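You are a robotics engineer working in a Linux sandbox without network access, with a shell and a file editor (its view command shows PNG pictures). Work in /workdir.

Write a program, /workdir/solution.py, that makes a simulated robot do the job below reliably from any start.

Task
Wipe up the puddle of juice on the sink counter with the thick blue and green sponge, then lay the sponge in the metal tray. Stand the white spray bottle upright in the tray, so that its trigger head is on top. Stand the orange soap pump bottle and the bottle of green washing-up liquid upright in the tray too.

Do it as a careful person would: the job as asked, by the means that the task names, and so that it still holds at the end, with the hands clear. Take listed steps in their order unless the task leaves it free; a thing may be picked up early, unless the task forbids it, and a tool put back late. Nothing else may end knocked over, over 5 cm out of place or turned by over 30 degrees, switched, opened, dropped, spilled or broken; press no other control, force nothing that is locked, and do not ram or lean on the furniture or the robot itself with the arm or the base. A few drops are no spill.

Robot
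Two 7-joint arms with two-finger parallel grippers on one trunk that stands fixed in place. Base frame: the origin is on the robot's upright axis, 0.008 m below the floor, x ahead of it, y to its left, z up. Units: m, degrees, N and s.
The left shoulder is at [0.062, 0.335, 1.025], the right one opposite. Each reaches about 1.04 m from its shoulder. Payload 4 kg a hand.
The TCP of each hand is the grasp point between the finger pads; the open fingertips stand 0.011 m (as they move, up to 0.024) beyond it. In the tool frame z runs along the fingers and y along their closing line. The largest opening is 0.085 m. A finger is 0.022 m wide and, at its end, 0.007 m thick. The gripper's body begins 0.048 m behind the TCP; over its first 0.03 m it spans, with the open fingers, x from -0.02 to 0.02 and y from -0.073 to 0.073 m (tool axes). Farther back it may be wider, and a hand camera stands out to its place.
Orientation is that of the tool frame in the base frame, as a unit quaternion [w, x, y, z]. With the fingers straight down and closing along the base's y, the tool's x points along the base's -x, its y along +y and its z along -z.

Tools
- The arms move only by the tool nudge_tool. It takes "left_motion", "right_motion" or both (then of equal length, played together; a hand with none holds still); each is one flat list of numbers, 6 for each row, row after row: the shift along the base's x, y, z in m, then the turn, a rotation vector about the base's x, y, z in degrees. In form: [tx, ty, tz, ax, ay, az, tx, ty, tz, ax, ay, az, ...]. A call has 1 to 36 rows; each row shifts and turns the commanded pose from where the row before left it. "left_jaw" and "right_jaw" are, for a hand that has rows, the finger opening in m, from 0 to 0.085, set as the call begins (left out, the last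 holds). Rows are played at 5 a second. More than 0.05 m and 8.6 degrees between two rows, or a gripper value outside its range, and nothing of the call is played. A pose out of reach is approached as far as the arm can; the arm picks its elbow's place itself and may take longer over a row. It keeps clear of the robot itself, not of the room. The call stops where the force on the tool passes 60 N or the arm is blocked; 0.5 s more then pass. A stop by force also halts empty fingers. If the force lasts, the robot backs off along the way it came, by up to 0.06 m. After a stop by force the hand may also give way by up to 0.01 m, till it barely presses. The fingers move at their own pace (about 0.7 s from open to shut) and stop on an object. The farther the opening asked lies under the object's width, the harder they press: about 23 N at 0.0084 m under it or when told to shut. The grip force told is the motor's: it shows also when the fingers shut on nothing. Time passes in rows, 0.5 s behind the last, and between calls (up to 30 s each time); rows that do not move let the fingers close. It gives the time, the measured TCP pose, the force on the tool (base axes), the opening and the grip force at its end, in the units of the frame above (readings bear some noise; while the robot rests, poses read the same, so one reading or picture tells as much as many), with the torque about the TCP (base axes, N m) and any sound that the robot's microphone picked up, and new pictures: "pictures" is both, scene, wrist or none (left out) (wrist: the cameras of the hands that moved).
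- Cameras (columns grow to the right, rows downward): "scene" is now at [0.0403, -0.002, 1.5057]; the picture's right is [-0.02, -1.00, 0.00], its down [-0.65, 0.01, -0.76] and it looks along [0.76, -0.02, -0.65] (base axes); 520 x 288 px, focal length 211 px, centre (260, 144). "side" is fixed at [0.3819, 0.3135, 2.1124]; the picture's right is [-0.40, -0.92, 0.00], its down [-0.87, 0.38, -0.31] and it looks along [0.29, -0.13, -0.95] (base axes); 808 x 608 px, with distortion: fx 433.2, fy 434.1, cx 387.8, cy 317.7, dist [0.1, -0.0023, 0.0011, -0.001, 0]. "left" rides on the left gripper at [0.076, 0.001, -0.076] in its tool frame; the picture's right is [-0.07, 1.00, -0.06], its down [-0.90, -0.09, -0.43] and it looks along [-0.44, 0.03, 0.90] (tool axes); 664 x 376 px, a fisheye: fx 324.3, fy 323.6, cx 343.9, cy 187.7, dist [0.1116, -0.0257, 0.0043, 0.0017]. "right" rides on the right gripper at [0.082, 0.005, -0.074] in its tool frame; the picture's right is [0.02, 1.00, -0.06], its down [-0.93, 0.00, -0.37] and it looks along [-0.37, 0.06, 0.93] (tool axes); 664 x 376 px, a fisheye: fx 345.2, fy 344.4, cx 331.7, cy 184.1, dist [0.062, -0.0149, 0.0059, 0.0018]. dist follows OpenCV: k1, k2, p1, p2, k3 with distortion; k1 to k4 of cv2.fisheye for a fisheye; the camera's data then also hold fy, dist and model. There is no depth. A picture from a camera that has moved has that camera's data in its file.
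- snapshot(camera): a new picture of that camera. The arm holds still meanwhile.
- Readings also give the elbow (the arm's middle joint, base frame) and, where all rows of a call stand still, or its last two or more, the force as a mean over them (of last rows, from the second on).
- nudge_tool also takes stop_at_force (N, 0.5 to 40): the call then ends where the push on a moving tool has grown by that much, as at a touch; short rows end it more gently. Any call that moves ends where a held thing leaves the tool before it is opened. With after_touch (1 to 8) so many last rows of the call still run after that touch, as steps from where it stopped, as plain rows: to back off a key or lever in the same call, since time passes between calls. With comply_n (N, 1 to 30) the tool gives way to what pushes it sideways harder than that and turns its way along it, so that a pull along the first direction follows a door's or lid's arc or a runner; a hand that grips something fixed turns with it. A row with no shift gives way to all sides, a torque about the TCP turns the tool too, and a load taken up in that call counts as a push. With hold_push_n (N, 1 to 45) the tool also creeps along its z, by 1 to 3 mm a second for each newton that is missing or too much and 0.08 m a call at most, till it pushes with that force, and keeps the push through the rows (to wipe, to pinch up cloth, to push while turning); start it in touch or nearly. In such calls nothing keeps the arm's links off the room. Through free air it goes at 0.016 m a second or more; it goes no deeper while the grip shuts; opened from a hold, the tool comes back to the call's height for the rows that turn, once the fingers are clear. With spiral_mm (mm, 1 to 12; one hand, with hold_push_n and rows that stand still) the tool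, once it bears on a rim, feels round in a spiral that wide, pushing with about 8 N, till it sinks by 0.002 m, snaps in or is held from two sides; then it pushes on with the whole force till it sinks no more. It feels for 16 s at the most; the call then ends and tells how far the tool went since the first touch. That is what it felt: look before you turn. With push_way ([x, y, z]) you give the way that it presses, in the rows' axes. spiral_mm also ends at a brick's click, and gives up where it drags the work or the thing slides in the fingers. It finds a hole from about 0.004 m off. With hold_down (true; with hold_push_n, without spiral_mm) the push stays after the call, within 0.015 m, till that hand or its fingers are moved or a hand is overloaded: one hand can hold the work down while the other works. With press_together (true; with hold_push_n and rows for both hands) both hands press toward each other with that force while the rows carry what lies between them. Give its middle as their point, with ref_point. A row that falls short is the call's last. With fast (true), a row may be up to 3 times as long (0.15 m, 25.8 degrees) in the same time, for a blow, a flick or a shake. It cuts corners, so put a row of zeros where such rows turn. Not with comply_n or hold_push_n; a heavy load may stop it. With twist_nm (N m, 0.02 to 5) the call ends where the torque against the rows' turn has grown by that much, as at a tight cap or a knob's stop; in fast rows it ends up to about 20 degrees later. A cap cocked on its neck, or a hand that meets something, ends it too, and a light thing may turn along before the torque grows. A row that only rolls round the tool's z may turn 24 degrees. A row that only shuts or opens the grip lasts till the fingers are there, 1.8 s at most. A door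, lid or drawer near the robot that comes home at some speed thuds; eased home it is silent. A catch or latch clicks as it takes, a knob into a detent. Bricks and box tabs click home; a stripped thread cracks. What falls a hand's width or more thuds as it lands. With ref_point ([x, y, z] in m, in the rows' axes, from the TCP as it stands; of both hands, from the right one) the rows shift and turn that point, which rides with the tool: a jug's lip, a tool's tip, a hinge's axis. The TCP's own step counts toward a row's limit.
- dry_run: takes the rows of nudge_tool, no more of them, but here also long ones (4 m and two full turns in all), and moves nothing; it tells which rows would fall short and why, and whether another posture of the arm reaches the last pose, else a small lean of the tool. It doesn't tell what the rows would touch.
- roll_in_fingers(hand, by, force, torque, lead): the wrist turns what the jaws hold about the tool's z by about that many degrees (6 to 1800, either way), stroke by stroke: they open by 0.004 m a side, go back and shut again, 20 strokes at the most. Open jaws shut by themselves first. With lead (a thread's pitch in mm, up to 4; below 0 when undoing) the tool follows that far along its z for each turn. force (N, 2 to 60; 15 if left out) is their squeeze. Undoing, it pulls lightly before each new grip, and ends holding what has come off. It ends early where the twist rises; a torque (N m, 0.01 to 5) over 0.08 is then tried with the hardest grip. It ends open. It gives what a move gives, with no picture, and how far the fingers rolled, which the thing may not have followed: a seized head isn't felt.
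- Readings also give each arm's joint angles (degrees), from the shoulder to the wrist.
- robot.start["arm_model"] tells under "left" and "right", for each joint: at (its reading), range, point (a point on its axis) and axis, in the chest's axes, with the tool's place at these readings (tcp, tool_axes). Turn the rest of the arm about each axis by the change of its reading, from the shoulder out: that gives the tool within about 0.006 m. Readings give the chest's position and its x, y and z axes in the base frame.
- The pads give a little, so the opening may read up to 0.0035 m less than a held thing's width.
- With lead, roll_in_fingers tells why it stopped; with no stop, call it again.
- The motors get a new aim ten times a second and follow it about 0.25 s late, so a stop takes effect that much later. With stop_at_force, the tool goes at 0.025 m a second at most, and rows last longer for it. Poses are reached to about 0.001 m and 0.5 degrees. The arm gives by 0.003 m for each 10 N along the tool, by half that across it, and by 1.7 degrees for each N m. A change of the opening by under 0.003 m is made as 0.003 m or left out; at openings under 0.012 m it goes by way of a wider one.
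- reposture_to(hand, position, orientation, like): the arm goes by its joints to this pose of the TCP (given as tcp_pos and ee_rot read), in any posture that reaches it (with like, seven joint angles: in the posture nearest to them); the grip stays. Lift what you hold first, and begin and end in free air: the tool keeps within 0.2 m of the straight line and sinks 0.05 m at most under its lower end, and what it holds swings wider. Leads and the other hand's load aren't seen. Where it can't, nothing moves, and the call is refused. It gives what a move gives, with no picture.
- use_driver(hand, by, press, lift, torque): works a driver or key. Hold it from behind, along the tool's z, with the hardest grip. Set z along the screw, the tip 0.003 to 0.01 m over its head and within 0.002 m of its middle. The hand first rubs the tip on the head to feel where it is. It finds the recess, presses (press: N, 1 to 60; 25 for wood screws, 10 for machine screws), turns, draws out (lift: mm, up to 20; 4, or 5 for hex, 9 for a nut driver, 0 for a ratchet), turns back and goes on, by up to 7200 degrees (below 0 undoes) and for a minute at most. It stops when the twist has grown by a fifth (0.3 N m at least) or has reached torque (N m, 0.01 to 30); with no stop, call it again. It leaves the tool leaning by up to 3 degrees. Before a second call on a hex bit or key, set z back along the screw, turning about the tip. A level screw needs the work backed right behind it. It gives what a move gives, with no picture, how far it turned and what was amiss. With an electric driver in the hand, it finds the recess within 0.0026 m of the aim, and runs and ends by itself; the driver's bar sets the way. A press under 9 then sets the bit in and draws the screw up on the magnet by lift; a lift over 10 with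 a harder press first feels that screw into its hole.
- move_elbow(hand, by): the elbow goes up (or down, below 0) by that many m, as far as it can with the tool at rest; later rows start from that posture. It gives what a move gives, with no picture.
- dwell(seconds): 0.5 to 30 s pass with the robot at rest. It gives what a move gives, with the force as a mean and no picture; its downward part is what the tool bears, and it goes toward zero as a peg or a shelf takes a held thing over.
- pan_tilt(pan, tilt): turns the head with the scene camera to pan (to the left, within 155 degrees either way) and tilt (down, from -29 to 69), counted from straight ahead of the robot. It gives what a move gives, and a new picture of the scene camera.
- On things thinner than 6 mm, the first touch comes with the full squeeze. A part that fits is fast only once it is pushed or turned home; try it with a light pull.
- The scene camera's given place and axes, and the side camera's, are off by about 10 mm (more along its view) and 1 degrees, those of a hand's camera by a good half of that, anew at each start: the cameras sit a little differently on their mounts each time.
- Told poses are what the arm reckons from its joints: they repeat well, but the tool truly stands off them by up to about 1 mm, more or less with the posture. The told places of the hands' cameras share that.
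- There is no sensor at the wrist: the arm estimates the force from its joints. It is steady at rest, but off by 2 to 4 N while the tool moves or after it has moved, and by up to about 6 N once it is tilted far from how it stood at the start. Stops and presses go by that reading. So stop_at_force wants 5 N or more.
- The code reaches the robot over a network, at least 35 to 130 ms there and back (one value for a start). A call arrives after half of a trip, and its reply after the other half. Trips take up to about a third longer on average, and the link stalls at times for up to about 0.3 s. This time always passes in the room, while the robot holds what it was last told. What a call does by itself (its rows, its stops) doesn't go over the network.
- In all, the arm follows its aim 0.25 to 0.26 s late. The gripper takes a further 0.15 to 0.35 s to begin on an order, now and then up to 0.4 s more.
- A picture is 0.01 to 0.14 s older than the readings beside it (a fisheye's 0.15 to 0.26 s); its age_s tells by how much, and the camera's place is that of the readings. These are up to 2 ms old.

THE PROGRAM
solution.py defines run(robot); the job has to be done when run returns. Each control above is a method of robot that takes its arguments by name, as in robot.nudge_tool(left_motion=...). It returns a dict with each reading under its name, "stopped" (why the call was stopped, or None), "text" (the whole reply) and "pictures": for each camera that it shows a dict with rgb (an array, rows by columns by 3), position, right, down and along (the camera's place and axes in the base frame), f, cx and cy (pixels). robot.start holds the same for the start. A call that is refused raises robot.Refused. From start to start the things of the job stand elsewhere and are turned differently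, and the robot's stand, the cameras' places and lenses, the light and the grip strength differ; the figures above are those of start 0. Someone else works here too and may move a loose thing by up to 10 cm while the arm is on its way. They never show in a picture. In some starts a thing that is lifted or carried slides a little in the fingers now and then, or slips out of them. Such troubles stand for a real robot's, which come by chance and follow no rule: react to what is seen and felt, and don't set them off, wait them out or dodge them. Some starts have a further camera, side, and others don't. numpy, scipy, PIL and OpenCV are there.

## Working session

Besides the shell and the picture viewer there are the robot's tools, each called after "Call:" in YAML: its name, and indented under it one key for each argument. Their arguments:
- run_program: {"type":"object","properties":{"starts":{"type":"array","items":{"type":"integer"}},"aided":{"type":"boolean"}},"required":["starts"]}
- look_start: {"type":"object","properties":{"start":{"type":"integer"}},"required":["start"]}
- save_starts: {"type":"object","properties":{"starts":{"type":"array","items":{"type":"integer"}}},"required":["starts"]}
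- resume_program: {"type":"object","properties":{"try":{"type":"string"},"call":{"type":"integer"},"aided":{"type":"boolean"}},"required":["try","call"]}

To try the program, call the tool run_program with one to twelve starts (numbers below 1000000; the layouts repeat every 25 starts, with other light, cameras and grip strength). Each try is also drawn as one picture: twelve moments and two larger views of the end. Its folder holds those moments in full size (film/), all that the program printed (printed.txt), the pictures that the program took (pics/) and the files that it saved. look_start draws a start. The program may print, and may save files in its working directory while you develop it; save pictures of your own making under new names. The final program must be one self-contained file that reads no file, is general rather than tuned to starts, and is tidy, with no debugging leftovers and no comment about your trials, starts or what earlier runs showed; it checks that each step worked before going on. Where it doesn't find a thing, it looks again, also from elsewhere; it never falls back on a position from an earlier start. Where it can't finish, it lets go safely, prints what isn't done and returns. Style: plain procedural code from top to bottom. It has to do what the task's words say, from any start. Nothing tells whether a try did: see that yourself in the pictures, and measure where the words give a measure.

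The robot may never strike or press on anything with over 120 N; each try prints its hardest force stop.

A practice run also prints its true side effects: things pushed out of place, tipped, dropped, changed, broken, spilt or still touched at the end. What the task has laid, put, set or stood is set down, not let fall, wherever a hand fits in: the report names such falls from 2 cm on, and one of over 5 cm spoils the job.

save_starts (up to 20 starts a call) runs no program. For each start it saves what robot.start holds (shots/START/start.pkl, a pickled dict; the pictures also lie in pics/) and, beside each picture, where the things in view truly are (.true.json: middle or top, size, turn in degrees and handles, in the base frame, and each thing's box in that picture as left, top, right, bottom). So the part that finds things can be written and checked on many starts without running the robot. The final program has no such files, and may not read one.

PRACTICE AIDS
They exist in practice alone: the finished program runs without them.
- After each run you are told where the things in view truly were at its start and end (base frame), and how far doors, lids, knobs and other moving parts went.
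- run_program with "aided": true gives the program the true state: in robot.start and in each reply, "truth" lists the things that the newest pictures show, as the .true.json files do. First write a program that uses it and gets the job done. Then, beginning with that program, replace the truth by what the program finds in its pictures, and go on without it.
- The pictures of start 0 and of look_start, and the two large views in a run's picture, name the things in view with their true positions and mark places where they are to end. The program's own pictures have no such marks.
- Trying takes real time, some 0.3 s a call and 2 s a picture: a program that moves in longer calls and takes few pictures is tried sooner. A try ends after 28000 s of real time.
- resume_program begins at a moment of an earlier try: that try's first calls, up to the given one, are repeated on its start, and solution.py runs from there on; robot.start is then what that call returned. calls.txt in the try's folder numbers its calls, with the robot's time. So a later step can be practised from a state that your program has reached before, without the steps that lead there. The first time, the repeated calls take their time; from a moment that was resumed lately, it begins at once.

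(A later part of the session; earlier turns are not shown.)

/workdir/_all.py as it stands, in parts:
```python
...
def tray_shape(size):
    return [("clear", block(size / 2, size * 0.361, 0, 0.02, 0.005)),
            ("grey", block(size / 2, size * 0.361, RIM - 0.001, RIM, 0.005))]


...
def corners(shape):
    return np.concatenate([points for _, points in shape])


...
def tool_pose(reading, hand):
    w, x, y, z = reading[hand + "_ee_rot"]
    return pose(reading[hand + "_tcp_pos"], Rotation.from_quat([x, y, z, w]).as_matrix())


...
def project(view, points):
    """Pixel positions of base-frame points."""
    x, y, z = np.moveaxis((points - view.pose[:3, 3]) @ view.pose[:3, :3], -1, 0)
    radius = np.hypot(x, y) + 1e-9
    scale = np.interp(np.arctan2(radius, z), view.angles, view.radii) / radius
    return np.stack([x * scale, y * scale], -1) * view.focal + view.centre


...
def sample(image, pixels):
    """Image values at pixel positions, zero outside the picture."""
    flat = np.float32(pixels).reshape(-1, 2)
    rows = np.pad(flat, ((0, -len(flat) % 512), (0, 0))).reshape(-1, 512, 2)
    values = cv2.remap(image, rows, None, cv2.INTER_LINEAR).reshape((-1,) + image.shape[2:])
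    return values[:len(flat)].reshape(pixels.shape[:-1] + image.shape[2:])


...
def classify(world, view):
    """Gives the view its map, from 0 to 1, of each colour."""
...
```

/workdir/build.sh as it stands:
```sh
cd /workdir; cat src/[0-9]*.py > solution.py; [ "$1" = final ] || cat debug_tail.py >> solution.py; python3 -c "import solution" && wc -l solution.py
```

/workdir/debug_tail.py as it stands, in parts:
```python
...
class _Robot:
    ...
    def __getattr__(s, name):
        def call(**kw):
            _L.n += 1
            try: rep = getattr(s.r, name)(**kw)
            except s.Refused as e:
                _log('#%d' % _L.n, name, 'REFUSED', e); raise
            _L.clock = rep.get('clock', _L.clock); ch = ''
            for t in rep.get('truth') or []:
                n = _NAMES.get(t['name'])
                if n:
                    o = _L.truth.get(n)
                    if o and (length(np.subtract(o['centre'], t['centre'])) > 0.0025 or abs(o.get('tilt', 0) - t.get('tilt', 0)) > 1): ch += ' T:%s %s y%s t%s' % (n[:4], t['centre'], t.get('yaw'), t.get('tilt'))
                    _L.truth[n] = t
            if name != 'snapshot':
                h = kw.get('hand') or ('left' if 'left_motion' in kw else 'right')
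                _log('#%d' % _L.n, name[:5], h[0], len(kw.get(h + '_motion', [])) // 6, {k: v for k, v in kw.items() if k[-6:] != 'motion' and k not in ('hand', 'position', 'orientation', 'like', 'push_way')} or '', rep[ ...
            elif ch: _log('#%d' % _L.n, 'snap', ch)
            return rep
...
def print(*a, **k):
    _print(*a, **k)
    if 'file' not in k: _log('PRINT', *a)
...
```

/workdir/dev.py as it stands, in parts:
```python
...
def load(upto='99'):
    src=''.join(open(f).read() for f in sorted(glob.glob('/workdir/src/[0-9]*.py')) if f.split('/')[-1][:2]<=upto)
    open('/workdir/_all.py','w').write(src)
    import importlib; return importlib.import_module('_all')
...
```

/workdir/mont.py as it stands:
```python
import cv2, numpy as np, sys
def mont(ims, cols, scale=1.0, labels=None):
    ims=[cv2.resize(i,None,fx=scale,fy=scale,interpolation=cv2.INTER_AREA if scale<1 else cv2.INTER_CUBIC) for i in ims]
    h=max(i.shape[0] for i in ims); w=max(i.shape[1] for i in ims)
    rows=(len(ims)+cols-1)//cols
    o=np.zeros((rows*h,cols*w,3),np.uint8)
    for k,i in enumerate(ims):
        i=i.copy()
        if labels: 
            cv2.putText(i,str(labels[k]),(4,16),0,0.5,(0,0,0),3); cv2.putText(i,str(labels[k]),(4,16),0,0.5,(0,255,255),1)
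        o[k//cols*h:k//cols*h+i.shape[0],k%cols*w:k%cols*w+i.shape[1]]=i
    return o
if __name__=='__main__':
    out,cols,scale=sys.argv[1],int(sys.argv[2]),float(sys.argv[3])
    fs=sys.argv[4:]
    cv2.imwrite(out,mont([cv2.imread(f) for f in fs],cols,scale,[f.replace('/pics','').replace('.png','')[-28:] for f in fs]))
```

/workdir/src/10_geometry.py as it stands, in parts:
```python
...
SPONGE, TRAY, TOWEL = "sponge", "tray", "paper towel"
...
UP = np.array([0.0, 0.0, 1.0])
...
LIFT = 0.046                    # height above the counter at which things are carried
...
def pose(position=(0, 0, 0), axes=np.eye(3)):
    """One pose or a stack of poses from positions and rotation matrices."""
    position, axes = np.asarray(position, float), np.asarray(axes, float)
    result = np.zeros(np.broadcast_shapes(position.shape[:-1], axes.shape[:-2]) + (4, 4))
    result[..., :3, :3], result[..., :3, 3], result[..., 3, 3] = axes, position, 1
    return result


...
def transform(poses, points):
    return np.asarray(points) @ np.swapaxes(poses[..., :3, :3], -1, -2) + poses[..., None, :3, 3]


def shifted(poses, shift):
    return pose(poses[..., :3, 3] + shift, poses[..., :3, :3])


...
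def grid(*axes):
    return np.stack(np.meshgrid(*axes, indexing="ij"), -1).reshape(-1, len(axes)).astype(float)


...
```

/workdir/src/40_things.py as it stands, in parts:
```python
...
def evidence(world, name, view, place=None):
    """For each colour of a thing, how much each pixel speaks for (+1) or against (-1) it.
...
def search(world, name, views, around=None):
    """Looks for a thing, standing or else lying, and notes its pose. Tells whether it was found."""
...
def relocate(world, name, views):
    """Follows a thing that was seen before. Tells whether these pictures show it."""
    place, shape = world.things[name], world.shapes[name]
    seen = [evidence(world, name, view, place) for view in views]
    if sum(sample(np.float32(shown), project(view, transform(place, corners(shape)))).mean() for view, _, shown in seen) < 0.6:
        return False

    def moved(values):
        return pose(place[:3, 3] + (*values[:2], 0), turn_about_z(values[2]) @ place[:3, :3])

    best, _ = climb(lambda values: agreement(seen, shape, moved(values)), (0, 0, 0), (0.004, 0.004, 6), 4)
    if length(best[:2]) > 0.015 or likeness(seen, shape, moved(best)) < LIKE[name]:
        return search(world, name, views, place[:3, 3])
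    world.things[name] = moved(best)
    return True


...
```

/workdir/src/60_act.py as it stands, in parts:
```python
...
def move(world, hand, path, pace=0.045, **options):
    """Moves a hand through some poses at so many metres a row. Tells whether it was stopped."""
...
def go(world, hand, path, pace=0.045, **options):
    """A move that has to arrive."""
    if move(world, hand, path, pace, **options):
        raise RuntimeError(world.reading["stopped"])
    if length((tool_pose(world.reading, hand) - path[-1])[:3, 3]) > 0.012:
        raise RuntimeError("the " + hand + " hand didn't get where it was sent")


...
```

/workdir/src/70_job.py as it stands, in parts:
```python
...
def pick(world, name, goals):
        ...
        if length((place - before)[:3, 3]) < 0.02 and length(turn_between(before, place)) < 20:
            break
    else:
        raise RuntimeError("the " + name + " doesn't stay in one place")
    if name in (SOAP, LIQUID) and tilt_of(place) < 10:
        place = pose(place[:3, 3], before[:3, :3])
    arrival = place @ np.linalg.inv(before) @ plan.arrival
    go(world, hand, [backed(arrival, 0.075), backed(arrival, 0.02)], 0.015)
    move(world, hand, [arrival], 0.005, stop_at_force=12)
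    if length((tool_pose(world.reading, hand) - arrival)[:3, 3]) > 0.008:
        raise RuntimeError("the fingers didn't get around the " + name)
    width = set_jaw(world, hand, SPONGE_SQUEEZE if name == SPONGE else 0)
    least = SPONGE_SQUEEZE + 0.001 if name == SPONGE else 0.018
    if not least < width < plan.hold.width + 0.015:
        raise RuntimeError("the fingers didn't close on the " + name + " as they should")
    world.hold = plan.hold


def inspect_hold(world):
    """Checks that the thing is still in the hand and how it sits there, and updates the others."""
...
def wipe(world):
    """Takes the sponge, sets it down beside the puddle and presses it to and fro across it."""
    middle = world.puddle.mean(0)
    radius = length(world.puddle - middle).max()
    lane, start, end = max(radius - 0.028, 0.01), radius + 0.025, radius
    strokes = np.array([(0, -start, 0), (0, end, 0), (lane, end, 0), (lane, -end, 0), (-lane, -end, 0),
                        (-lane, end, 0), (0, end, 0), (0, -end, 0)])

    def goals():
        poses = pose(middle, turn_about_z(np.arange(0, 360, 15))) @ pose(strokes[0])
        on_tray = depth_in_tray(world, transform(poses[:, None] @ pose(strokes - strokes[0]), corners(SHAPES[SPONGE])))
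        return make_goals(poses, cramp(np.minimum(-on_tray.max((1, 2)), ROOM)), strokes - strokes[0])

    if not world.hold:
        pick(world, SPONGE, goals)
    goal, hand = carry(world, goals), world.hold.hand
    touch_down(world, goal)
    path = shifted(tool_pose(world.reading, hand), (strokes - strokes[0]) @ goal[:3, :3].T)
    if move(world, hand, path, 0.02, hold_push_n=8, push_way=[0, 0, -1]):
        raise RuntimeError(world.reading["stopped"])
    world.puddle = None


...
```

View /workdir/runs/008_start5/film.png

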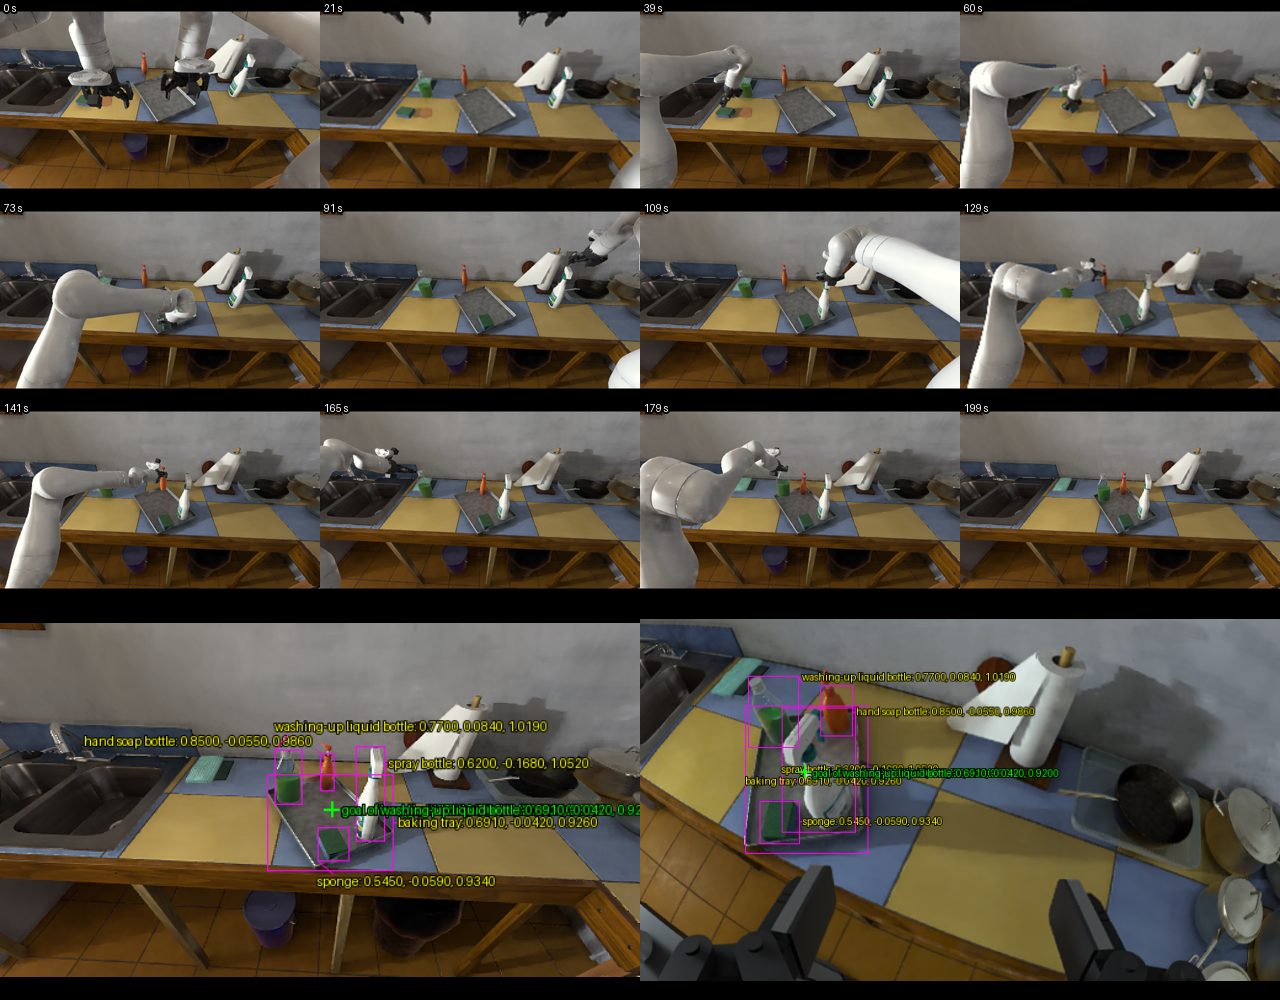

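```bash
cd /workdir && cat dev.py | head -80; cat > lk.py <<'EOF'
"""Helpers for the look dumps."""
import pickle, glob, sys, cv2, numpy as np
from types import SimpleNamespace
import dev
def run_dir(r):
    return sorted(glob.glob('/workdir/runs/%03d_*' % int(r)))[0]
def load_look(M, r, k, classify=True):
    d = pickle.load(open('%s/look%02d.pkl' % (run_dir(r), int(k)), 'rb'))
    w = SimpleNamespace(**d['world'])
    vs = []
    for v in d['views']:
        v = SimpleNamespace(**v); v.rgb = cv2.imdecode(v.rgb, 1)
        vs.append(M.classify(w, v) if classify else v)
    tray = w.shapes[M.TRAY]; w.shapes = dict(M.SHAPES); w.shapes[M.TRAY] = M.tray_shape(2 * M.corners(tray)[:, 0].max() + 0.0003)
    return w, vs, d['truth']
def draw(M, w, v, things=None, scale=1, mask=True):
    im = cv2.resize(v.rgb, None, fx=scale, fy=scale, interpolation=cv2.INTER_CUBIC)
    if mask:
        cs, _ = cv2.findContours(cv2.resize(np.uint8(v.hidden), None, fx=scale, fy=scale, interpolation=0), cv2.RETR_LIST, cv2.CHAIN_APPROX_NONE)
        cv2.drawContours(im, cs, -1, (255, 0, 0), 1)
    for n, p in (things or w.things).items():
        for c, pts in w.shapes[n]:
            px = (M.project(v, M.transform(p, pts)) + .5) * scale - .5
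            if abs(px).max() < 3000: cv2.polylines(im, [cv2.convexHull(np.int32(np.round(px * 16)))], True, (255, 0, 255), 1, cv2.LINE_AA, 4)
    return im
def sheet(rows, path):
    rows = [np.hstack([np.pad(i, ((0, max(j.shape[0] for j in r) - i.shape[0]), (0, 0), (0, 0))) for i in r]) for r in rows]
    W = max(r.shape[1] for r in rows)
    cv2.imwrite(path, np.vstack([np.pad(r, ((0, 0), (0, W - r.shape[1]), (0, 0))) for r in rows])[..., ::-1])
if __name__ == '__main__':
    M = dev.load(); rows = []
    for k in sys.argv[2:]:
        w, vs, t = load_look(M, sys.argv[1], k)
        rows.append([draw(M, w, v) for v in vs])
    sheet(rows, '/workdir/v/lk.png')
EOF
python3 lk.py 8 4 5
```

```text
import glob,pickle,json,sys,time
from mont import mont
def load(upto='99'):
    src=''.join(open(f).read() for f in sorted(glob.glob('/workdir/src/[0-9]*.py')) if f.split('/')[-1][:2]<=upto)
    open('/workdir/_all.py','w').write(src)
    import importlib; return importlib.import_module('_all')
def surveys():
    d={}
    for f in glob.glob('/workdir/runs/00[56]_start*/survey.pkl'):
        d[int(f.split('start')[1].split('/')[0])]=f
    for s in sorted(d): yield s,pickle.load(open(d[s],'rb'))
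def truth0(s):
    d={}
    for f in glob.glob(f'/workdir/shots/{s}/pics/*.true.json'):
        for o in json.load(open(f))['things']: d[o['name']]=o
    return d
def survey_world(M,o):
    import numpy as np
    w=M.SimpleNamespace(arms={h:M.arm_from_model(o[0],h) for h in M.HANDS},casts={},things={},shapes=dict(M.SHAPES),mounts={c:np.eye(4) for c in('left','right','scene')})
    views=[M.make_view(w,c,p,r) for r in o for c,p in r['pictures'].items() if c!='side' and not (c=='scene' and r is o[0])]
    return w,views
def true_poses(M,things):
    import numpy as np
    d={o['name']:o for o in things} if isinstance(things,list) else things; out={}
    for n,k in(('spray bottle',M.SPRAY),('hand soap bottle',M.SOAP),('washing-up liquid bottle',M.LIQUID),('baking tray',M.TRAY)):
        if n in d:
            o=d[n]; yaw=o['yaw']+(180 if k==M.SPRAY else 0)
            if k==M.SPRAY and 'spray bottle trigger' in d and o['tilt']<30:
                t=np.array(d['spray bottle trigger']['centre'])-o['centre']
                if abs(M.wrap(M.heading_of(t)-yaw))>90: yaw+=180
            p=np.array(o['centre'])-[0,0,o['size'][2]/2]
            if k==M.SPRAY: p=p-0.003*M.direction(yaw)
            out[k]=M.pose(p,M.turn_about_z(yaw))
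    if 'sponge' in d:
        o=d['sponge']; c=np.array(o['corners'])[:,:2]; a,b=c[1]-c[0]+c[2]-c[3],c[2]-c[1]+c[3]-c[0]
        e=a if np.linalg.norm(a)>np.linalg.norm(b) else b
        out[M.SPONGE]=M.pose(np.array(o['centre'])-[0,0,0.0165],M.turn_about_z(M.heading_of(e)))
    return out
def calibrated(M,only=None):
    cal=pickle.load(open('/workdir/cal.pkl','rb'))
    for s,o in surveys():
        if only and s not in only: continue
        w,views=survey_world(M,o); w.mounts,w.casts,w.height=cal[s]
        for v in views: v.pose=v.told@w.mounts[v.camera]; M.classify(w,v)
        yield s,w,views
def overlay(M,view,shape,place,size=220,colour=None,draw=True):
    import numpy as np,cv2
    px=M.project(view,M.transform(place,M.corners(shape))); c=(px.max(0)+px.min(0))/2; r=np.ptp(px,axis=0).max()*0.6; k=size/2/r
    A=np.array([[k,0,size/2-k*c[0]],[0,k,size/2-k*c[1]]])
    src=view.rgb[...,::-1] if colour is None else np.uint8(np.dstack([view.colours[colour]*255]*3))
    im=cv2.warpAffine(np.ascontiguousarray(src),A,(size,size),flags=cv2.INTER_CUBIC)
    for col,p in shape if draw else []:
        h=cv2.convexHull(np.int32(((M.project(view,M.transform(place,p))-c)*k+size/2)*16)); cv2.polylines(im,[h],True,(255,0,255),1,cv2.LINE_AA,4)
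    return im
```

View /workdir/v/lk.png

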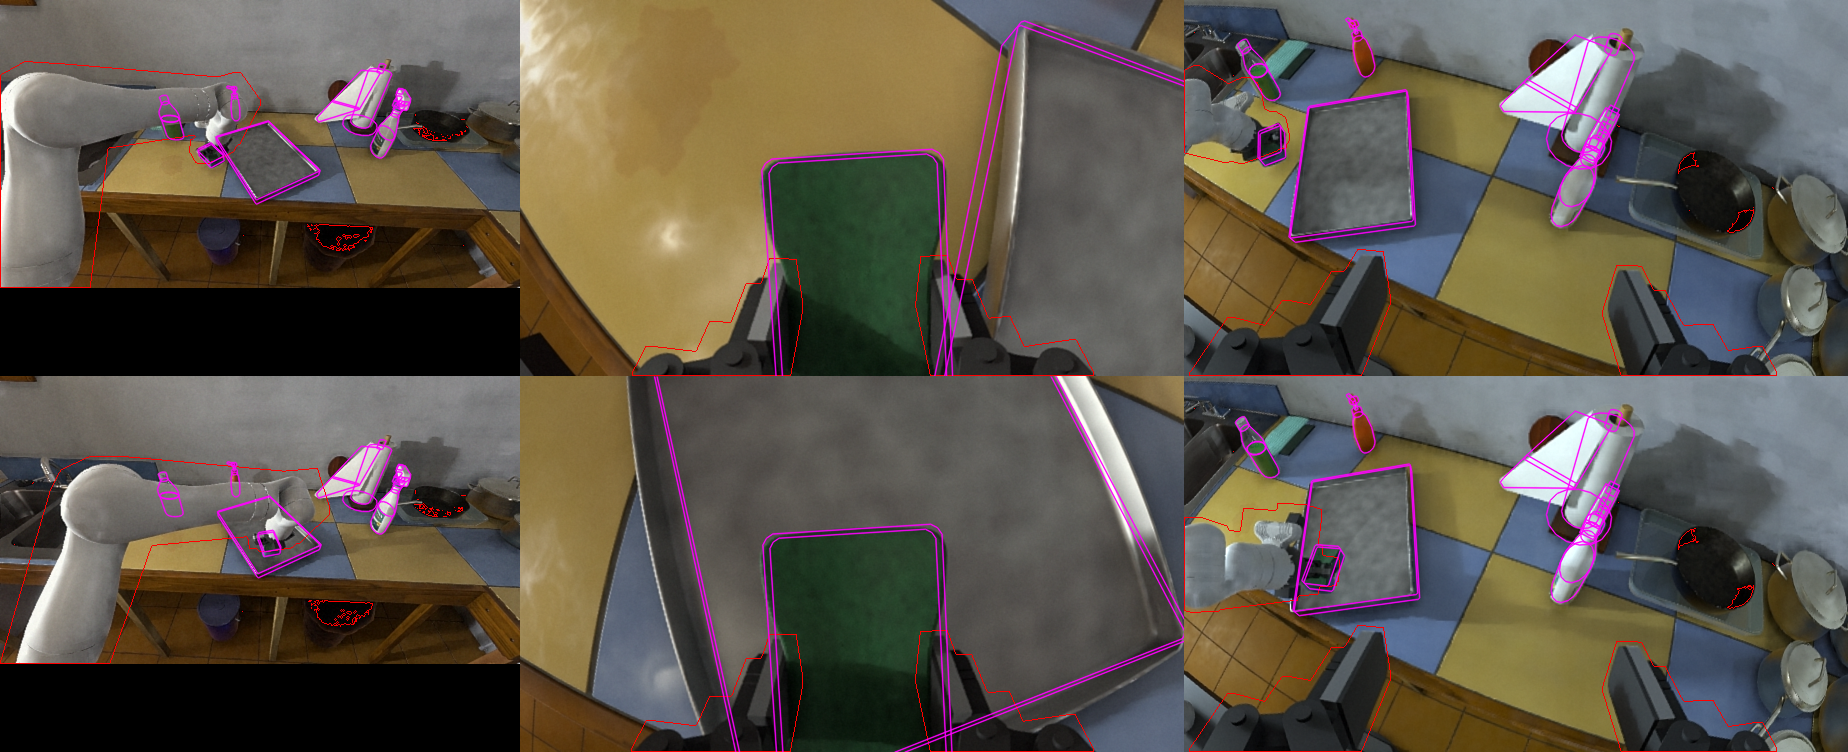

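```bash
cd /workdir && cat > t20.py <<'EOF'
import lk, dev, numpy as np, cv2, sys
M = dev.load()
r = int(sys.argv[1]); ks = list(map(int, sys.argv[2:]))
w, vs, t = lk.load_look(M, r, 2); mid = w.puddle.mean(0)
g = M.grid(np.arange(0.1, -0.1, -0.001), np.arange(0.1, -0.1, -0.001), [0]).reshape(200, 200, 3) + mid
rows = [[], [], []]
for k in ks:
    w, vs, t = lk.load_look(M, r, k)
    for i, v in enumerate(vs[:3]):
        im = M.sample(v.rgb, M.project(v, g)).astype(float)
        m = np.median(im[40:160, 40:160].reshape(-1, 3), 0)
        im = np.uint8(np.clip((im - m) * 3 + (150, 130, 80), 0, 255)).copy()
        cv2.putText(im, '%d %s' % (k, v.camera), (2, 12), 0, 0.4, (255, 255, 255)); rows[i].append(im)
lk.sheet(rows, 'v/lk.png')
EOF
python3 t20.py 8 1 2 3 4 7 12 17 22
```

```text
(no output)
```

View /workdir/v/lk.png

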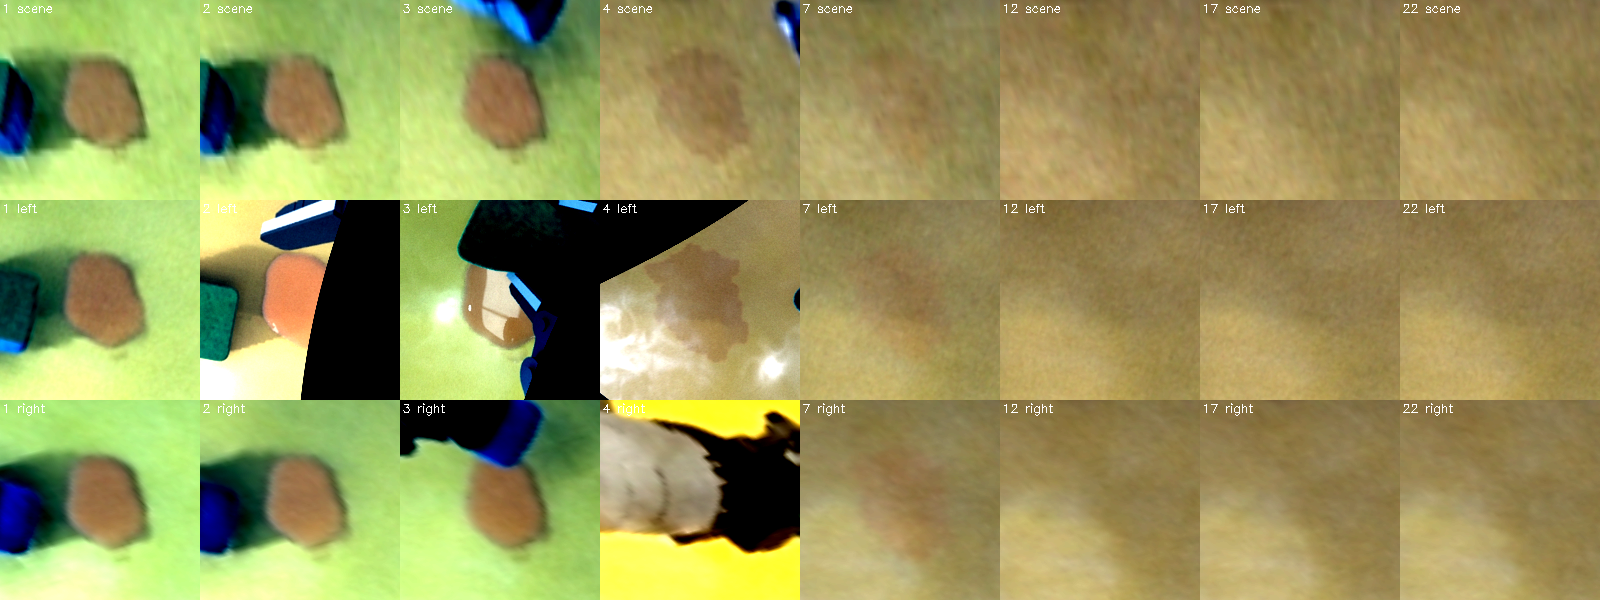

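```bash
cd /workdir && cat > solution.py <<'EOF'
import numpy as np, pickle
def run(robot):
    out = []
    st = {'r': robot.start}
    def to(p, n=None, **k):
        d = np.array(p) - st['r']['left_tcp_pos']
        n = n or int(np.linalg.norm(d) / 0.03) + 1
        st['r'] = robot.nudge_tool(left_motion=[*map(float, d / n), 0, 0, 0] * n + [0] * 6, **k)
        print(st['r']['left_tcp_pos'], st['r']['left_force'], st['r']['stopped'])
    def look():
        p = st['r']['left_tcp_pos']
        to([p[0], p[1], 0.99]); to([0.60, 0.26, 1.03])
        out.append((st['r'], {c: robot.snapshot(camera=c)['pictures'][c] for c in ('scene', 'left', 'right')}))
    a = np.array([0.6995, 0.2825, 0.943]); m = np.array([0.638, 0.322, 0.938])
    look()
    for f, n in ((0.55, 3), (1.0, 4), (1.9, 7)):
        to(a + [0, 0, 0.03]); to(a)
        to(a + f * (m - a) * [1, 1, 0], n, hold_push_n=8, push_way=[0, 0, -1])
        look()
    pickle.dump(out, open('exp.pkl', 'wb'))
EOF
sed -n 24,28p runs/008_start5/calls.txt | cut -c1-150
```

```text
24 47.9 s snapshot
25 50.3 s nudge_tool
26 53.8 s nudge_tool
27 59.6 s nudge_tool
28 63.0 s nudge_tool
```

Call:
resume_program:
  try: "008_start5"
  call: 26
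  aided: true

```text
start 5: the program ran to its end; ended at 80 s after 29 calls; force stops 0; side effects: sponge is still touched; picture: runs/009_start5/film.png
truly, at the start (base frame, m): sponge middle [0.627, 0.445, 0.929]; baking tray middle [0.691, -0.042, 0.926], turned -152.0 degrees; spray bottle middle [0.73, -0.549, 1.047], turned 166.0 degrees; hand soap bottle middle [0.986, 0.096, 0.981], turned 170.0 degrees; washing-up liquid bottle middle [0.814, 0.367, 1.014], turned -92.0 degrees
truly, at the end (base frame, m): sponge middle [0.604, 0.266, 1.01]; baking tray middle [0.691, -0.042, 0.926], turned -152.0 degrees; spray bottle middle [0.73, -0.549, 1.047], turned 166.0 degrees; hand soap bottle middle [0.986, 0.096, 0.981], turned 170.0 degrees; washing-up liquid bottle middle [0.814, 0.367, 1.014], turned -92.0 degrees; washing-up liquid cap middle [0.814, 0.367, 1.107], turned -92.0 degrees; scouring pad middle [0.963, 0.372, 0.916], turned -179.0 degrees; hand soap pump middle [0.99, 0.101, 1.077], slid to -0.0 (shut 0.0, open 0.012); dish cloth middle [0.968, 0.456, 0.918], its own corners [[1.063, 0.502, 0.915], [0.874, 0.501, 0.915], [0.874, 0.496, 0.921], [1.061, 0.5, 0.921]], 58% lying open
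truly, parts that move: hand soap pump slides from 0 (shut) to 12 (open) mm: -0 at the start, -0 to -0 on the way, -0 at the end
[0.6991, 0.2824, 0.9898] [0.4, 1.3, -1.9] None
[0.6, 0.2602, 1.0296] [0.9, -0.1, -0.6] None
[0.7002, 0.2824, 0.9727] [-1.0, 1.2, -1.0] None
[0.6994, 0.2826, 0.9447] [0.5, -0.6, 3.5] None
[0.6675, 0.3025, 0.9416] [3.1, -1.3, 4.2] None
[0.6655, 0.3047, 0.9853] [0.1, 0.0, -1.8] None
[0.5993, 0.2592, 1.031] [-1.2, 0.8, -0.8] None
[0.6999, 0.283, 0.9725] [-1.8, 0.4, -2.1] None
[0.6997, 0.2819, 0.9445] [0.2, 3.4, 3.4] None
[0.6396, 0.3198, 0.9409] [3.7, -1.4, 4.5] None
[0.6376, 0.3225, 0.9859] [-1.0, 0.2, -1.5] None
[0.5999, 0.2597, 1.0296] [0.9, 0.4, -1.3] None
[0.6999, 0.2829, 0.9728] [-1.1, -1.0, -1.3] None
[0.6994, 0.2826, 0.9448] [-1.1, 0.8, 4.3] None
[0.5857, 0.3544, 0.94] [4.7, -2.3, 6.3] None
[0.5824, 0.3571, 0.9851] [0.1, -0.1, -1.9] None
[0.6, 0.2593, 1.0294] [0.7, 0.5, -2.8] None
```

```bash
cd /workdir && python3 -c "
import pickle,lk,cv2,numpy as np
o=pickle.load(open('runs/009_start5/exp.pkl','rb'))
ims=[cv2.resize(np.uint8(p['left']['rgb']),None,fx=.8,fy=.8) for r,p in o]
lk.sheet([ims[:2],ims[2:]],'v/lk.png')"
```

```text
(no output)
```

View /workdir/v/lk.png

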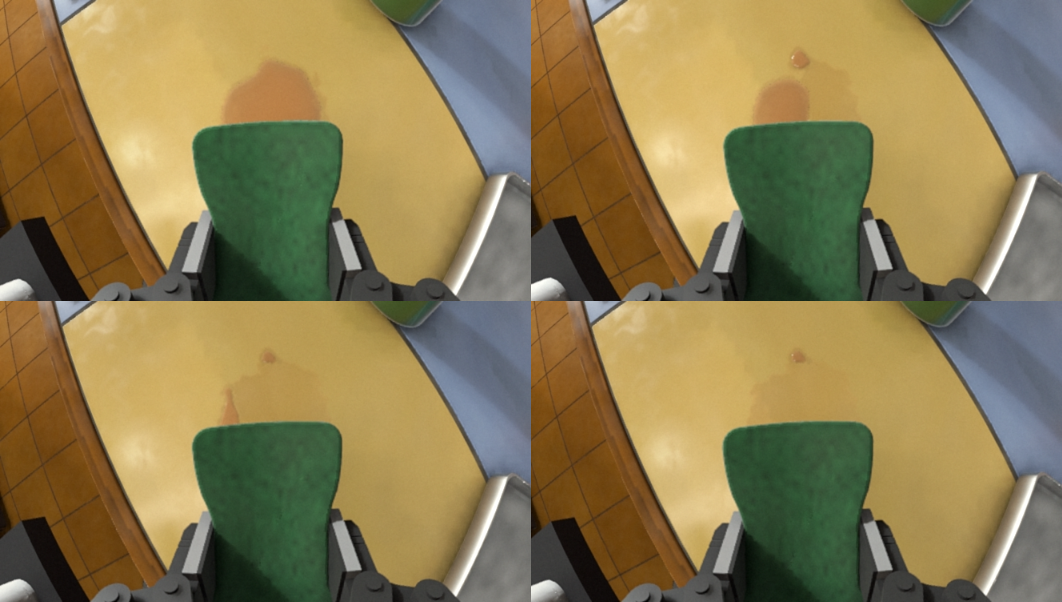

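```bash
cd /workdir && python3 - <<'EOF'
import re
p='src/40_things.py'; s=open(p).read()
s=s.replace('''    place, shape = world.things[name], world.shapes[name]
    seen = [evidence(world, name, view, place) for view in views]
''','''    place, shape = world.things[name], world.shapes[name]
    views = [view for view in views if name != TRAY or view.pose[2, 3] > world.height + 0.45]
    seen = [evidence(world, name, view, place) for view in views]
''')
open(p,'w').write(s)
p='src/70_job.py'; s=open(p).read()
s=s.replace('''    world.puddle = None
''','''    lifted = shifted(tool_pose(world.reading, hand), LIFT * UP)
    go(world, hand, [lifted, shifted(lifted, 0.02 * UP)], 0.025)
    inspect_hold(world)
    world.puddle = None
''')
s=s.replace('''    move(world, hand, [arrival], 0.005, stop_at_force=12)
''','''    move(world, hand, [arrival], 0.005, stop_at_force=12)
    look(world)
''')
open(p,'w').write(s)
p='debug_tail.py'; s=open(p).read()
s=s.replace("'allow' not in k and k != 'taken']","'allow' not in k and k != 'taken' and 'mean f' not in k and 'stopped in' not in k]").replace("(rep['stopped'] or '')[:90]","(rep['stopped'] or '').replace('the force on the tool changed by as much as was asked', 'FORCE')[11:130]")
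open(p,'w').write(s)
EOF
bash build.sh
cat > brief.sh <<'EOF'
#!/bin/bash
# brief.sh RUN_PREFIX : the lines that matter
for d in /workdir/runs/$1*; do echo "== $d"; python3 - $d <<'PY'
import sys,re
for l in open(sys.argv[1]+'/log.txt'):
    l=l.rstrip(); m=re.search(r'ERR \[(-?\d+), (-?\d+), (-?\d+)\]',l)
    big=m and max(abs(int(x)) for x in m.groups())>9
    if big or re.search('PRINT|PICK|REFUSED|END|Error|out of reach|sound|heard|left the|puddle',l): print(re.sub(r' q \[[^\]]*\]','',l)[:230])
PY
done
EOF
chmod +x brief.sh
```

```text
1373 solution.py
```

Call:
run_program:
  starts: [0,1,2,3,4,6]
  aided: true

```text
start 0: the program ran to its end; ended at 206 s after 146 calls; force stops 0; side effects: none; picture: runs/010_start0/film.png
truly, at the start (base frame, m): sponge middle [0.519, 0.515, 0.944]; baking tray middle [0.66, -0.072, 0.94], turned -138.0 degrees; spray bottle middle [0.71, -0.466, 1.062], turned -96.0 degrees; hand soap bottle middle [0.942, 0.123, 0.997], turned 60.0 degrees; washing-up liquid bottle middle [0.966, 0.368, 1.029], turned -132.0 degrees
truly, at the end (base frame, m): sponge middle [0.549, -0.102, 0.948]; baking tray middle [0.66, -0.072, 0.94], turned -138.0 degrees; spray bottle middle [0.77, -0.04, 1.066], turned -89.0 degrees; hand soap bottle middle [0.618, -0.206, 1.001], turned 83.0 degrees; washing-up liquid bottle middle [0.683, 0.051, 1.033], turned -134.0 degrees
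truly, parts that move: spray bottle trigger turns from 0 (shut) to 20 (open) degrees: -0 at the start, -0 to -0 on the way, -0 at the end; hand soap pump slides from 0 (shut) to 12 (open) mm: -0 at the start, -0 to -0 on the way, -0 at the end; hanging paper towel turns from 0 (shut) to 50 (open) degrees: -0 at the start, -0 to -0 on the way, -0 at the end

start 1: the program ran to its end; ended at 215 s after 148 calls; force stops 0; side effects: none; picture: runs/010_start1/film.png
truly, at the start (base frame, m): sponge middle [0.74, 0.042, 0.929]; baking tray middle [0.494, -0.377, 0.924], turned 128.0 degrees; spray bottle middle [0.231, -0.588, 1.046], turned -8.0 degrees; hand soap bottle middle [0.811, -0.472, 0.981], turned 99.0 degrees; washing-up liquid bottle middle [0.824, -0.611, 1.013], turned -90.0 degrees; spray bottle trigger middle [0.195, -0.583, 1.137], turned to -0.0 degrees (shut 0.0, open 20.0)
truly, at the end (base frame, m): sponge middle [0.474, -0.292, 0.932]; baking tray middle [0.494, -0.377, 0.924], turned 128.0 degrees; spray bottle middle [0.504, -0.491, 1.051], turned -10.0 degrees; hand soap bottle middle [0.376, -0.337, 0.985], turned 78.0 degrees; washing-up liquid bottle middle [0.611, -0.423, 1.017], turned -84.0 degrees; spray bottle trigger middle [0.468, -0.485, 1.141], turned to -0.0 degrees (shut 0.0, open 20.0)
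truly, parts that move: spray bottle trigger turns from 0 (shut) to 20 (open) degrees: -0 at the start, -0 to -0 on the way, -0 at the end; hand soap pump slides from 0 (shut) to 12 (open) mm: -0 at the start, -0 to -0 on the way, -0 at the end; hanging paper towel turns from 0 (shut) to 50 (open) degrees: -0 at the start, -0 to -0 on the way, -0 at the end

start 2: the program ran to its end; ended at 198 s after 148 calls; force stops 0; side effects: none; picture: runs/010_start2/film.png
truly, at the start (base frame, m): sponge middle [0.577, 0.483, 0.942]; baking tray middle [0.667, 0.1, 0.937], turned 178.0 degrees; spray bottle middle [0.508, -0.326, 1.06], turned -62.0 degrees; hand soap bottle middle [0.923, -0.185, 0.994], turned -112.0 degrees; washing-up liquid bottle middle [0.963, 0.101, 1.027], turned -149.0 degrees; spray bottle trigger middle [0.491, -0.293, 1.151], turned to -0.0 degrees (shut 0.0, open 20.0)
truly, at the end (base frame, m): sponge middle [0.564, 0.152, 0.945]; baking tray middle [0.667, 0.1, 0.937], turned 178.0 degrees; spray bottle middle [0.558, 0.029, 1.064], turned -18.0 degrees; hand soap bottle middle [0.787, 0.025, 0.998], turned -80.0 degrees; washing-up liquid bottle middle [0.78, 0.152, 1.031], turned -145.0 degrees
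truly, parts that move: spray bottle trigger turns from 0 (shut) to 20 (open) degrees: -0 at the start, -0 to -0 on the way, -0 at the end; hand soap pump slides from 0 (shut) to 12 (open) mm: -0 at the start, -0 to -0 on the way, -0 at the end; hanging paper towel turns from 0 (shut) to 50 (open) degrees: -0 at the start, -0 to -0 on the way, -0 at the end

start 3: the program ran to its end; ended at 284 s after 206 calls; force stops 0; side effects: spray cleaner tipped; spray cleaner was dropped, not set down; spray bottle was let fall 11 cm into its place; picture: runs/010_start3/film.png
truly, at the start (base frame, m): sponge middle [0.519, 0.536, 0.944]; baking tray middle [0.61, -0.058, 0.941], turned 134.0 degrees; spray bottle middle [0.614, -0.513, 1.062], turned 130.0 degrees; hand soap bottle middle [0.941, 0.174, 0.996], turned -52.0 degrees; washing-up liquid bottle middle [0.747, 0.343, 1.029], turned -109.0 degrees
truly, at the end (base frame, m): sponge middle [0.492, -0.006, 0.949]; baking tray middle [0.609, -0.058, 0.941], turned 134.0 degrees; spray bottle middle [0.713, -0.091, 0.966], turned 154.0 degrees; hand soap bottle middle [0.941, 0.174, 0.996], turned -52.0 degrees; washing-up liquid bottle middle [0.747, 0.343, 1.029], turned -109.0 degrees
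truly, parts that move: spray bottle trigger turns from 0 (shut) to 20 (open) degrees: -0 at the start, -0 to -0 on the way, -0 at the end; hand soap pump slides from 0 (shut) to 12 (open) mm: -0 at the start, -0 to -0 on the way, -0 at the end; hanging paper towel turns from 0 (shut) to 50 (open) degrees: -0 at the start, -0 to -0 on the way, -0 at the end
Trouble: the fingers didn't close on the sponge as they should
Trouble: the fingers didn't close on the sponge as they should
Trouble: the fingers didn't close on the sponge as they should
Trouble: the sponge slipped out of the fingers
Trouble: the fingers didn't close on the sponge as they should
Trouble: there is no safe way to carry the sponge
Trouble: the fingers didn't close on the sponge as they should
Trouble: the right hand didn't get where it was sent

start 4: the program ran to its end; ended at 253 s after 210 calls; force stops 0; side effects: none; picture: runs/010_start4/film.png
truly, at the start (base frame, m): sponge middle [0.768, 0.444, 0.935]; baking tray middle [0.598, 0.031, 0.931], turned 96.0 degrees; spray bottle middle [0.606, -0.343, 1.053], turned -28.0 degrees; hand soap bottle middle [0.791, 0.171, 0.987], turned 103.0 degrees; washing-up liquid bottle middle [0.912, 0.167, 1.02], turned 86.0 degrees; spray bottle trigger middle [0.573, -0.326, 1.143], turned to -0.0 degrees (shut 0.0, open 20.0)
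truly, at the end (base frame, m): sponge middle [0.548, 0.126, 0.939]; baking tray middle [0.598, 0.031, 0.931], turned 96.0 degrees; spray bottle middle [0.557, -0.096, 1.058], turned -3.0 degrees; hand soap bottle middle [0.791, 0.171, 0.987], turned 103.0 degrees; washing-up liquid bottle middle [0.912, 0.167, 1.02], turned 86.0 degrees
truly, parts that move: spray bottle trigger turns from 0 (shut) to 20 (open) degrees: -0 at the start, -0 to -0 on the way, -0 at the end; hand soap pump slides from 0 (shut) to 12 (open) mm: -0 at the start, -0 to -0 on the way, -0 at the end; hanging paper towel turns from 0 (shut) to 50 (open) degrees: -0 at the start, -0 to -0 on the way, -0 at the end
Trouble: the fingers didn't close on the sponge as they should
Trouble: the fingers didn't close on the sponge as they should
Trouble: the fingers didn't close on the sponge as they should
Trouble: the fingers didn't close on the sponge as they should
Trouble: the fingers didn't close on the sponge as they should
Trouble: the fingers didn't close on the sponge as they should
Trouble: the fingers didn't close on the sponge as they should
Trouble: the sponge slipped out of the fingers

start 6: the program ran to its end; ended at 295 s after 211 calls; force stops 0; side effects: none; picture: runs/010_start6/film.png
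truly, at the start (base frame, m): sponge middle [0.581, 0.293, 0.935]; baking tray middle [0.625, -0.213, 0.931], turned 146.0 degrees; spray bottle middle [0.486, -0.85, 1.054], turned 30.0 degrees; hand soap bottle middle [0.879, -0.391, 0.988], turned -3.0 degrees; washing-up liquid bottle middle [0.963, -0.061, 1.021], turned -18.0 degrees
truly, at the end (base frame, m): sponge middle [0.515, -0.2, 0.94]; baking tray middle [0.625, -0.213, 0.931], turned 146.0 degrees; spray bottle middle [0.486, -0.85, 1.054], turned 31.0 degrees; hand soap bottle middle [0.879, -0.391, 0.988], turned -3.0 degrees; washing-up liquid bottle middle [0.963, -0.061, 1.021], turned -18.0 degrees; spray bottle trigger middle [0.455, -0.869, 1.144], turned to -0.0 degrees (shut 0.0, open 20.0)
truly, parts that move: spray bottle trigger turns from 0 (shut) to 20 (open) degrees: -0 at the start, -0 to -0 on the way, -0 at the end; hand soap pump slides from 0 (shut) to 12 (open) mm: -0 at the start, -0 to -0 on the way, -0 at the end; hanging paper towel turns from 0 (shut) to 50 (open) degrees: -0 at the start, -0 to -0 on the way, -0 at the end
Trouble: there is no safe way to carry the spray bottle
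Trouble: there is no safe way to carry the spray bottle
Trouble: there is no safe way to carry the spray bottle
Trouble: there is no safe way to carry the spray bottle
Trouble: there is no safe way to carry the spray bottle
Trouble: there is no safe way to carry the spray bottle
Trouble: there is no safe way to carry the spray bottle
Trouble: there is no safe way to carry the spray bottle
```

```bash
cd /workdir; ./brief.sh 010_start[012]; grep -v "reloc True" runs/010_start3/log.txt | sed -n '20,400p' | sed 's/ q \[[^]]*\]//' | cut -c1-210 | grep -n "0.044\|spra\|PRINT\| r [0-9]" | tail -50
```

```text
== /workdir/runs/010_start0
  25.8   puddle [0.61, 0.381, 0.927] q 0.57
  25.8 PICK sponge left az 0 pitch 60 h 0.031 skew 0 cost 1.0
  84.1 PICK spray bottle right az -45 pitch 8 h 0.197 skew 0 cost 1.8
 122.3 PICK soap bottle left az -82 pitch 32 h 0.134 skew 0 cost 2.3
 163.3 #112 nudge l 23  [0.5402, -0.2116, 1.2789] F [-0.7, 0.5, -0.9] w 0.0595 0.0  [('left hand out of reach, approached as far as the arm can', 'row 4 (row 4: joint 4 at its end (1 is at the shoulder); short by 0.006 m and 0.0 d
 163.3 PICK washing-up liquid left az -45 pitch 22 h 0.193 skew 0 cost 1.5
 205.6 END real 635 s cpu 27 s
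== /workdir/runs/010_start1
  31.1   puddle [0.712, -0.185, 0.91] q 0.91
  31.1 PICK sponge right az 0 pitch 60 h 0.031 skew 0 cost 1.5
  76.5   find  spray  at [0.23, -0.61, 1.045] yaw -170 tilt 0 ERR [1, -11, -3] dyaw 12 truetilt 5 q 0.72
  76.5   reloc True spray  at [0.23, -0.61, 1.045] yaw -170 tilt 0 ERR [1, -11, -3] dyaw 12 truetilt 5
  99.9 PICK spray bottle right az 180 pitch 60 h 0.259 skew 0 cost 1.8
 131.8 PICK soap bottle right az -142 pitch 32 h 0.134 skew 0 cost 2.4
 174.4 PICK washing-up liquid right az 30 pitch 22 h 0.193 skew 0 cost 2.0
 214.1 END real 648 s cpu 19 s
== /workdir/runs/010_start2
  30.0   puddle [0.637, 0.331, 0.925] q 0.70
  30.0 PICK sponge left az 0 pitch 80 h 0.032 skew 0 cost 1.5
  86.5 PICK spray bottle left az 180 pitch 30 h 0.258 skew 0 cost 2.0
 122.5 PICK washing-up liquid left az -45 pitch 22 h 0.193 skew 0 cost 1.3
 164.9 PICK soap bottle right az 128 pitch 20 h 0.133 skew 0 cost 1.4
 197.6 END real 570 s cpu 19 s
10:  46.8 #23 nudge l 1 {'left_jaw': 0.044} [0.5189, 0.5375, 0.961] F [1.1, -0.2, 1.8] w 0.0448 7.4   
11:  46.8 PRINT Trouble: the fingers didn't close on the sponge as they should
24:  68.6 #41 nudge l 1 {'left_jaw': 0.044} [0.519, 0.5389, 0.9611] F [1.8, 0.3, 3.6] w 0.0448 6.8   
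25:  68.6 PRINT Trouble: the fingers didn't close on the sponge as they should
38:  89.7 #59 nudge l 1 {'left_jaw': 0.044} [0.5194, 0.5391, 0.9597] F [2.3, 1.1, 4.0] w 0.0448 7.2   
39:  89.7 PRINT Trouble: the fingers didn't close on the sponge as they should
55: 111.4 #77 nudge l 1 {'left_jaw': 0.044} [0.5187, 0.5396, 0.9596] F [2.4, -0.2, 3.3] w 0.0455 7.1   
62: 129.8 #85 nudge l 4  [0.637, 0.3938, 1.0142] F [0.8, 0.6, 0.4] w 0.0444 6.2    T:spon [0.639, 0.394, 0.994] yNone tNone
63: 129.8 PRINT Trouble: the sponge slipped out of the fingers
64: 133.0 #86 nudge l 13 {'stop_at_force': 8} [0.6374, 0.3937, 0.9688] F [2.5, 0.7, 1.9] w 0.0444 6.0    T:spon [0.64, 0.394, 0.949] yNone tNone
79: 148.2 #102 nudge l 1 {'left_jaw': 0.044} [0.6328, 0.3948, 0.961] F [-0.6, 0.1, 3.5] w 0.0437 7.9   
80: 148.2 PRINT Trouble: the fingers didn't close on the sponge as they should
97: 163.8 #118 nudge l 1 {'left_jaw': 0.044} [0.6337, 0.3944, 0.9606] F [1.2, -0.5, 2.7] w 0.0455 6.9   
113: 180.0 PRINT Trouble: there is no safe way to carry the sponge
126: 201.9 #146 nudge l 1 {'left_jaw': 0.044} [0.6206, 0.3016, 0.9589] F [-1.7, 0.5, 3.0] w 0.044 7.3   
127: 201.9 PRINT Trouble: the fingers didn't close on the sponge as they should
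138: 221.6 #162 nudge l 1 {'left_jaw': 0.044} [0.6215, 0.3016, 0.9594] F [0.7, 0.9, 2.8] w 0.0455 6.5   
162: 241.5 PICK spray bottle right az 0 pitch 30 h 0.256 skew 0 cost 1.3
163: 248.8 #182 nudge r 9 {'right_jaw': 0.07} [0.5521, -0.4384, 1.2318] F [-1.0, -0.3, -1.9] w 0.0703 0.1   
166: 251.2 #186 nudge r 7  [0.5963, -0.4931, 1.1915] F [0.8, 0.3, -1.5] w 0.0703 0.1   
167: 253.0 #187 nudge r 6 {'stop_at_force': 12} [0.6083, -0.505, 1.1811] F [-0.3, 0.4, -1.1] w 0.0703 0.1   
169: 254.8 #191 nudge r 1 {'right_jaw': 0.0} [0.608, -0.5057, 1.1816] F [-0.1, 0.4, -1.5] w 0.0241 39.7   
170: 257.8 #192 nudge r 12  [0.6157, -0.3506, 1.2269] F [0.4, 0.3, -10.6] w 0.0241 39.8    T:spra [0.624, -0.358, 1.108] y139.0 t1
172: 257.8   INHAND spray  at [0.624, -0.358, 1.106] yaw -40 tilt 0 ERR [0, 0, -2] dyaw 1 truetilt 1 q 0.71 | before  at [0.623, -0.357, 1.106] yaw -40 tilt 0 ERR [-1, 1, -2] dyaw 1 truetilt 1
174: 263.9 #196 nudge r 11  [0.6208, -0.245, 1.228] F [1.1, 1.1, -9.6] w 0.0241 39.5  [('right hand out of reach, approached as far as the arm can', 'row 8 (row 8: the arm would meet the other arm; short by 0.01 m 
175: 263.9 PRINT Trouble: the right hand didn't get where it was sent
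176: 266.1 #197 nudge r 13 {'stop_at_force': 8} [0.6199, -0.2455, 1.2086] F [2.0, 1.1, -6.3] w 0.0241 40.2 row 8 (right hand): FORCE; the commanded pose now lies on the row's line, as far along as the tool got   T:
177: 267.3 #198 nudge r 1 {'right_jaw': 0.0581} [0.6198, -0.2456, 1.2087] F [1.8, 1.2, -0.4] w 0.0588 0.0    T:spra [0.633, -0.244, 1.088] y146.0 t4
178: 269.5 #199 nudge r 6  [0.5594, -0.2048, 1.2518] F [-0.2, 0.0, -1.5] w 0.0588 0.1    T:spra [0.713, -0.092, 0.966] y154.0 t87
180: 273.3 #201 nudge r 11  [0.3763, -0.5008, 1.4442] F [-0.8, 0.4, -0.4] w 0.0588 0.1   
181: 274.5 #202 nudge r 1 {'right_jaw': 0.085} [0.3763, -0.5008, 1.4442] F [-0.9, 0.4, -0.4] w 0.0851 0.0   
182: 284.1 #203 repos r 0  [0.3762, -0.5013, 1.4452] F [-1.5, -0.7, -0.3] w 0.0851 0.1   
184: 284.1   find  spray  at [0.976, -0.439, 1.061] yaw -102 tilt 0 ERR [263, -348, 95] dyaw -76 truetilt 87 q 0.24
185: 284.1   find {'upset': True} spray  at [0.717, -0.091, 0.959] yaw -28 tilt 90 ERR [4, 0, -7] dyaw -2 truetilt 87 q 0.53
```

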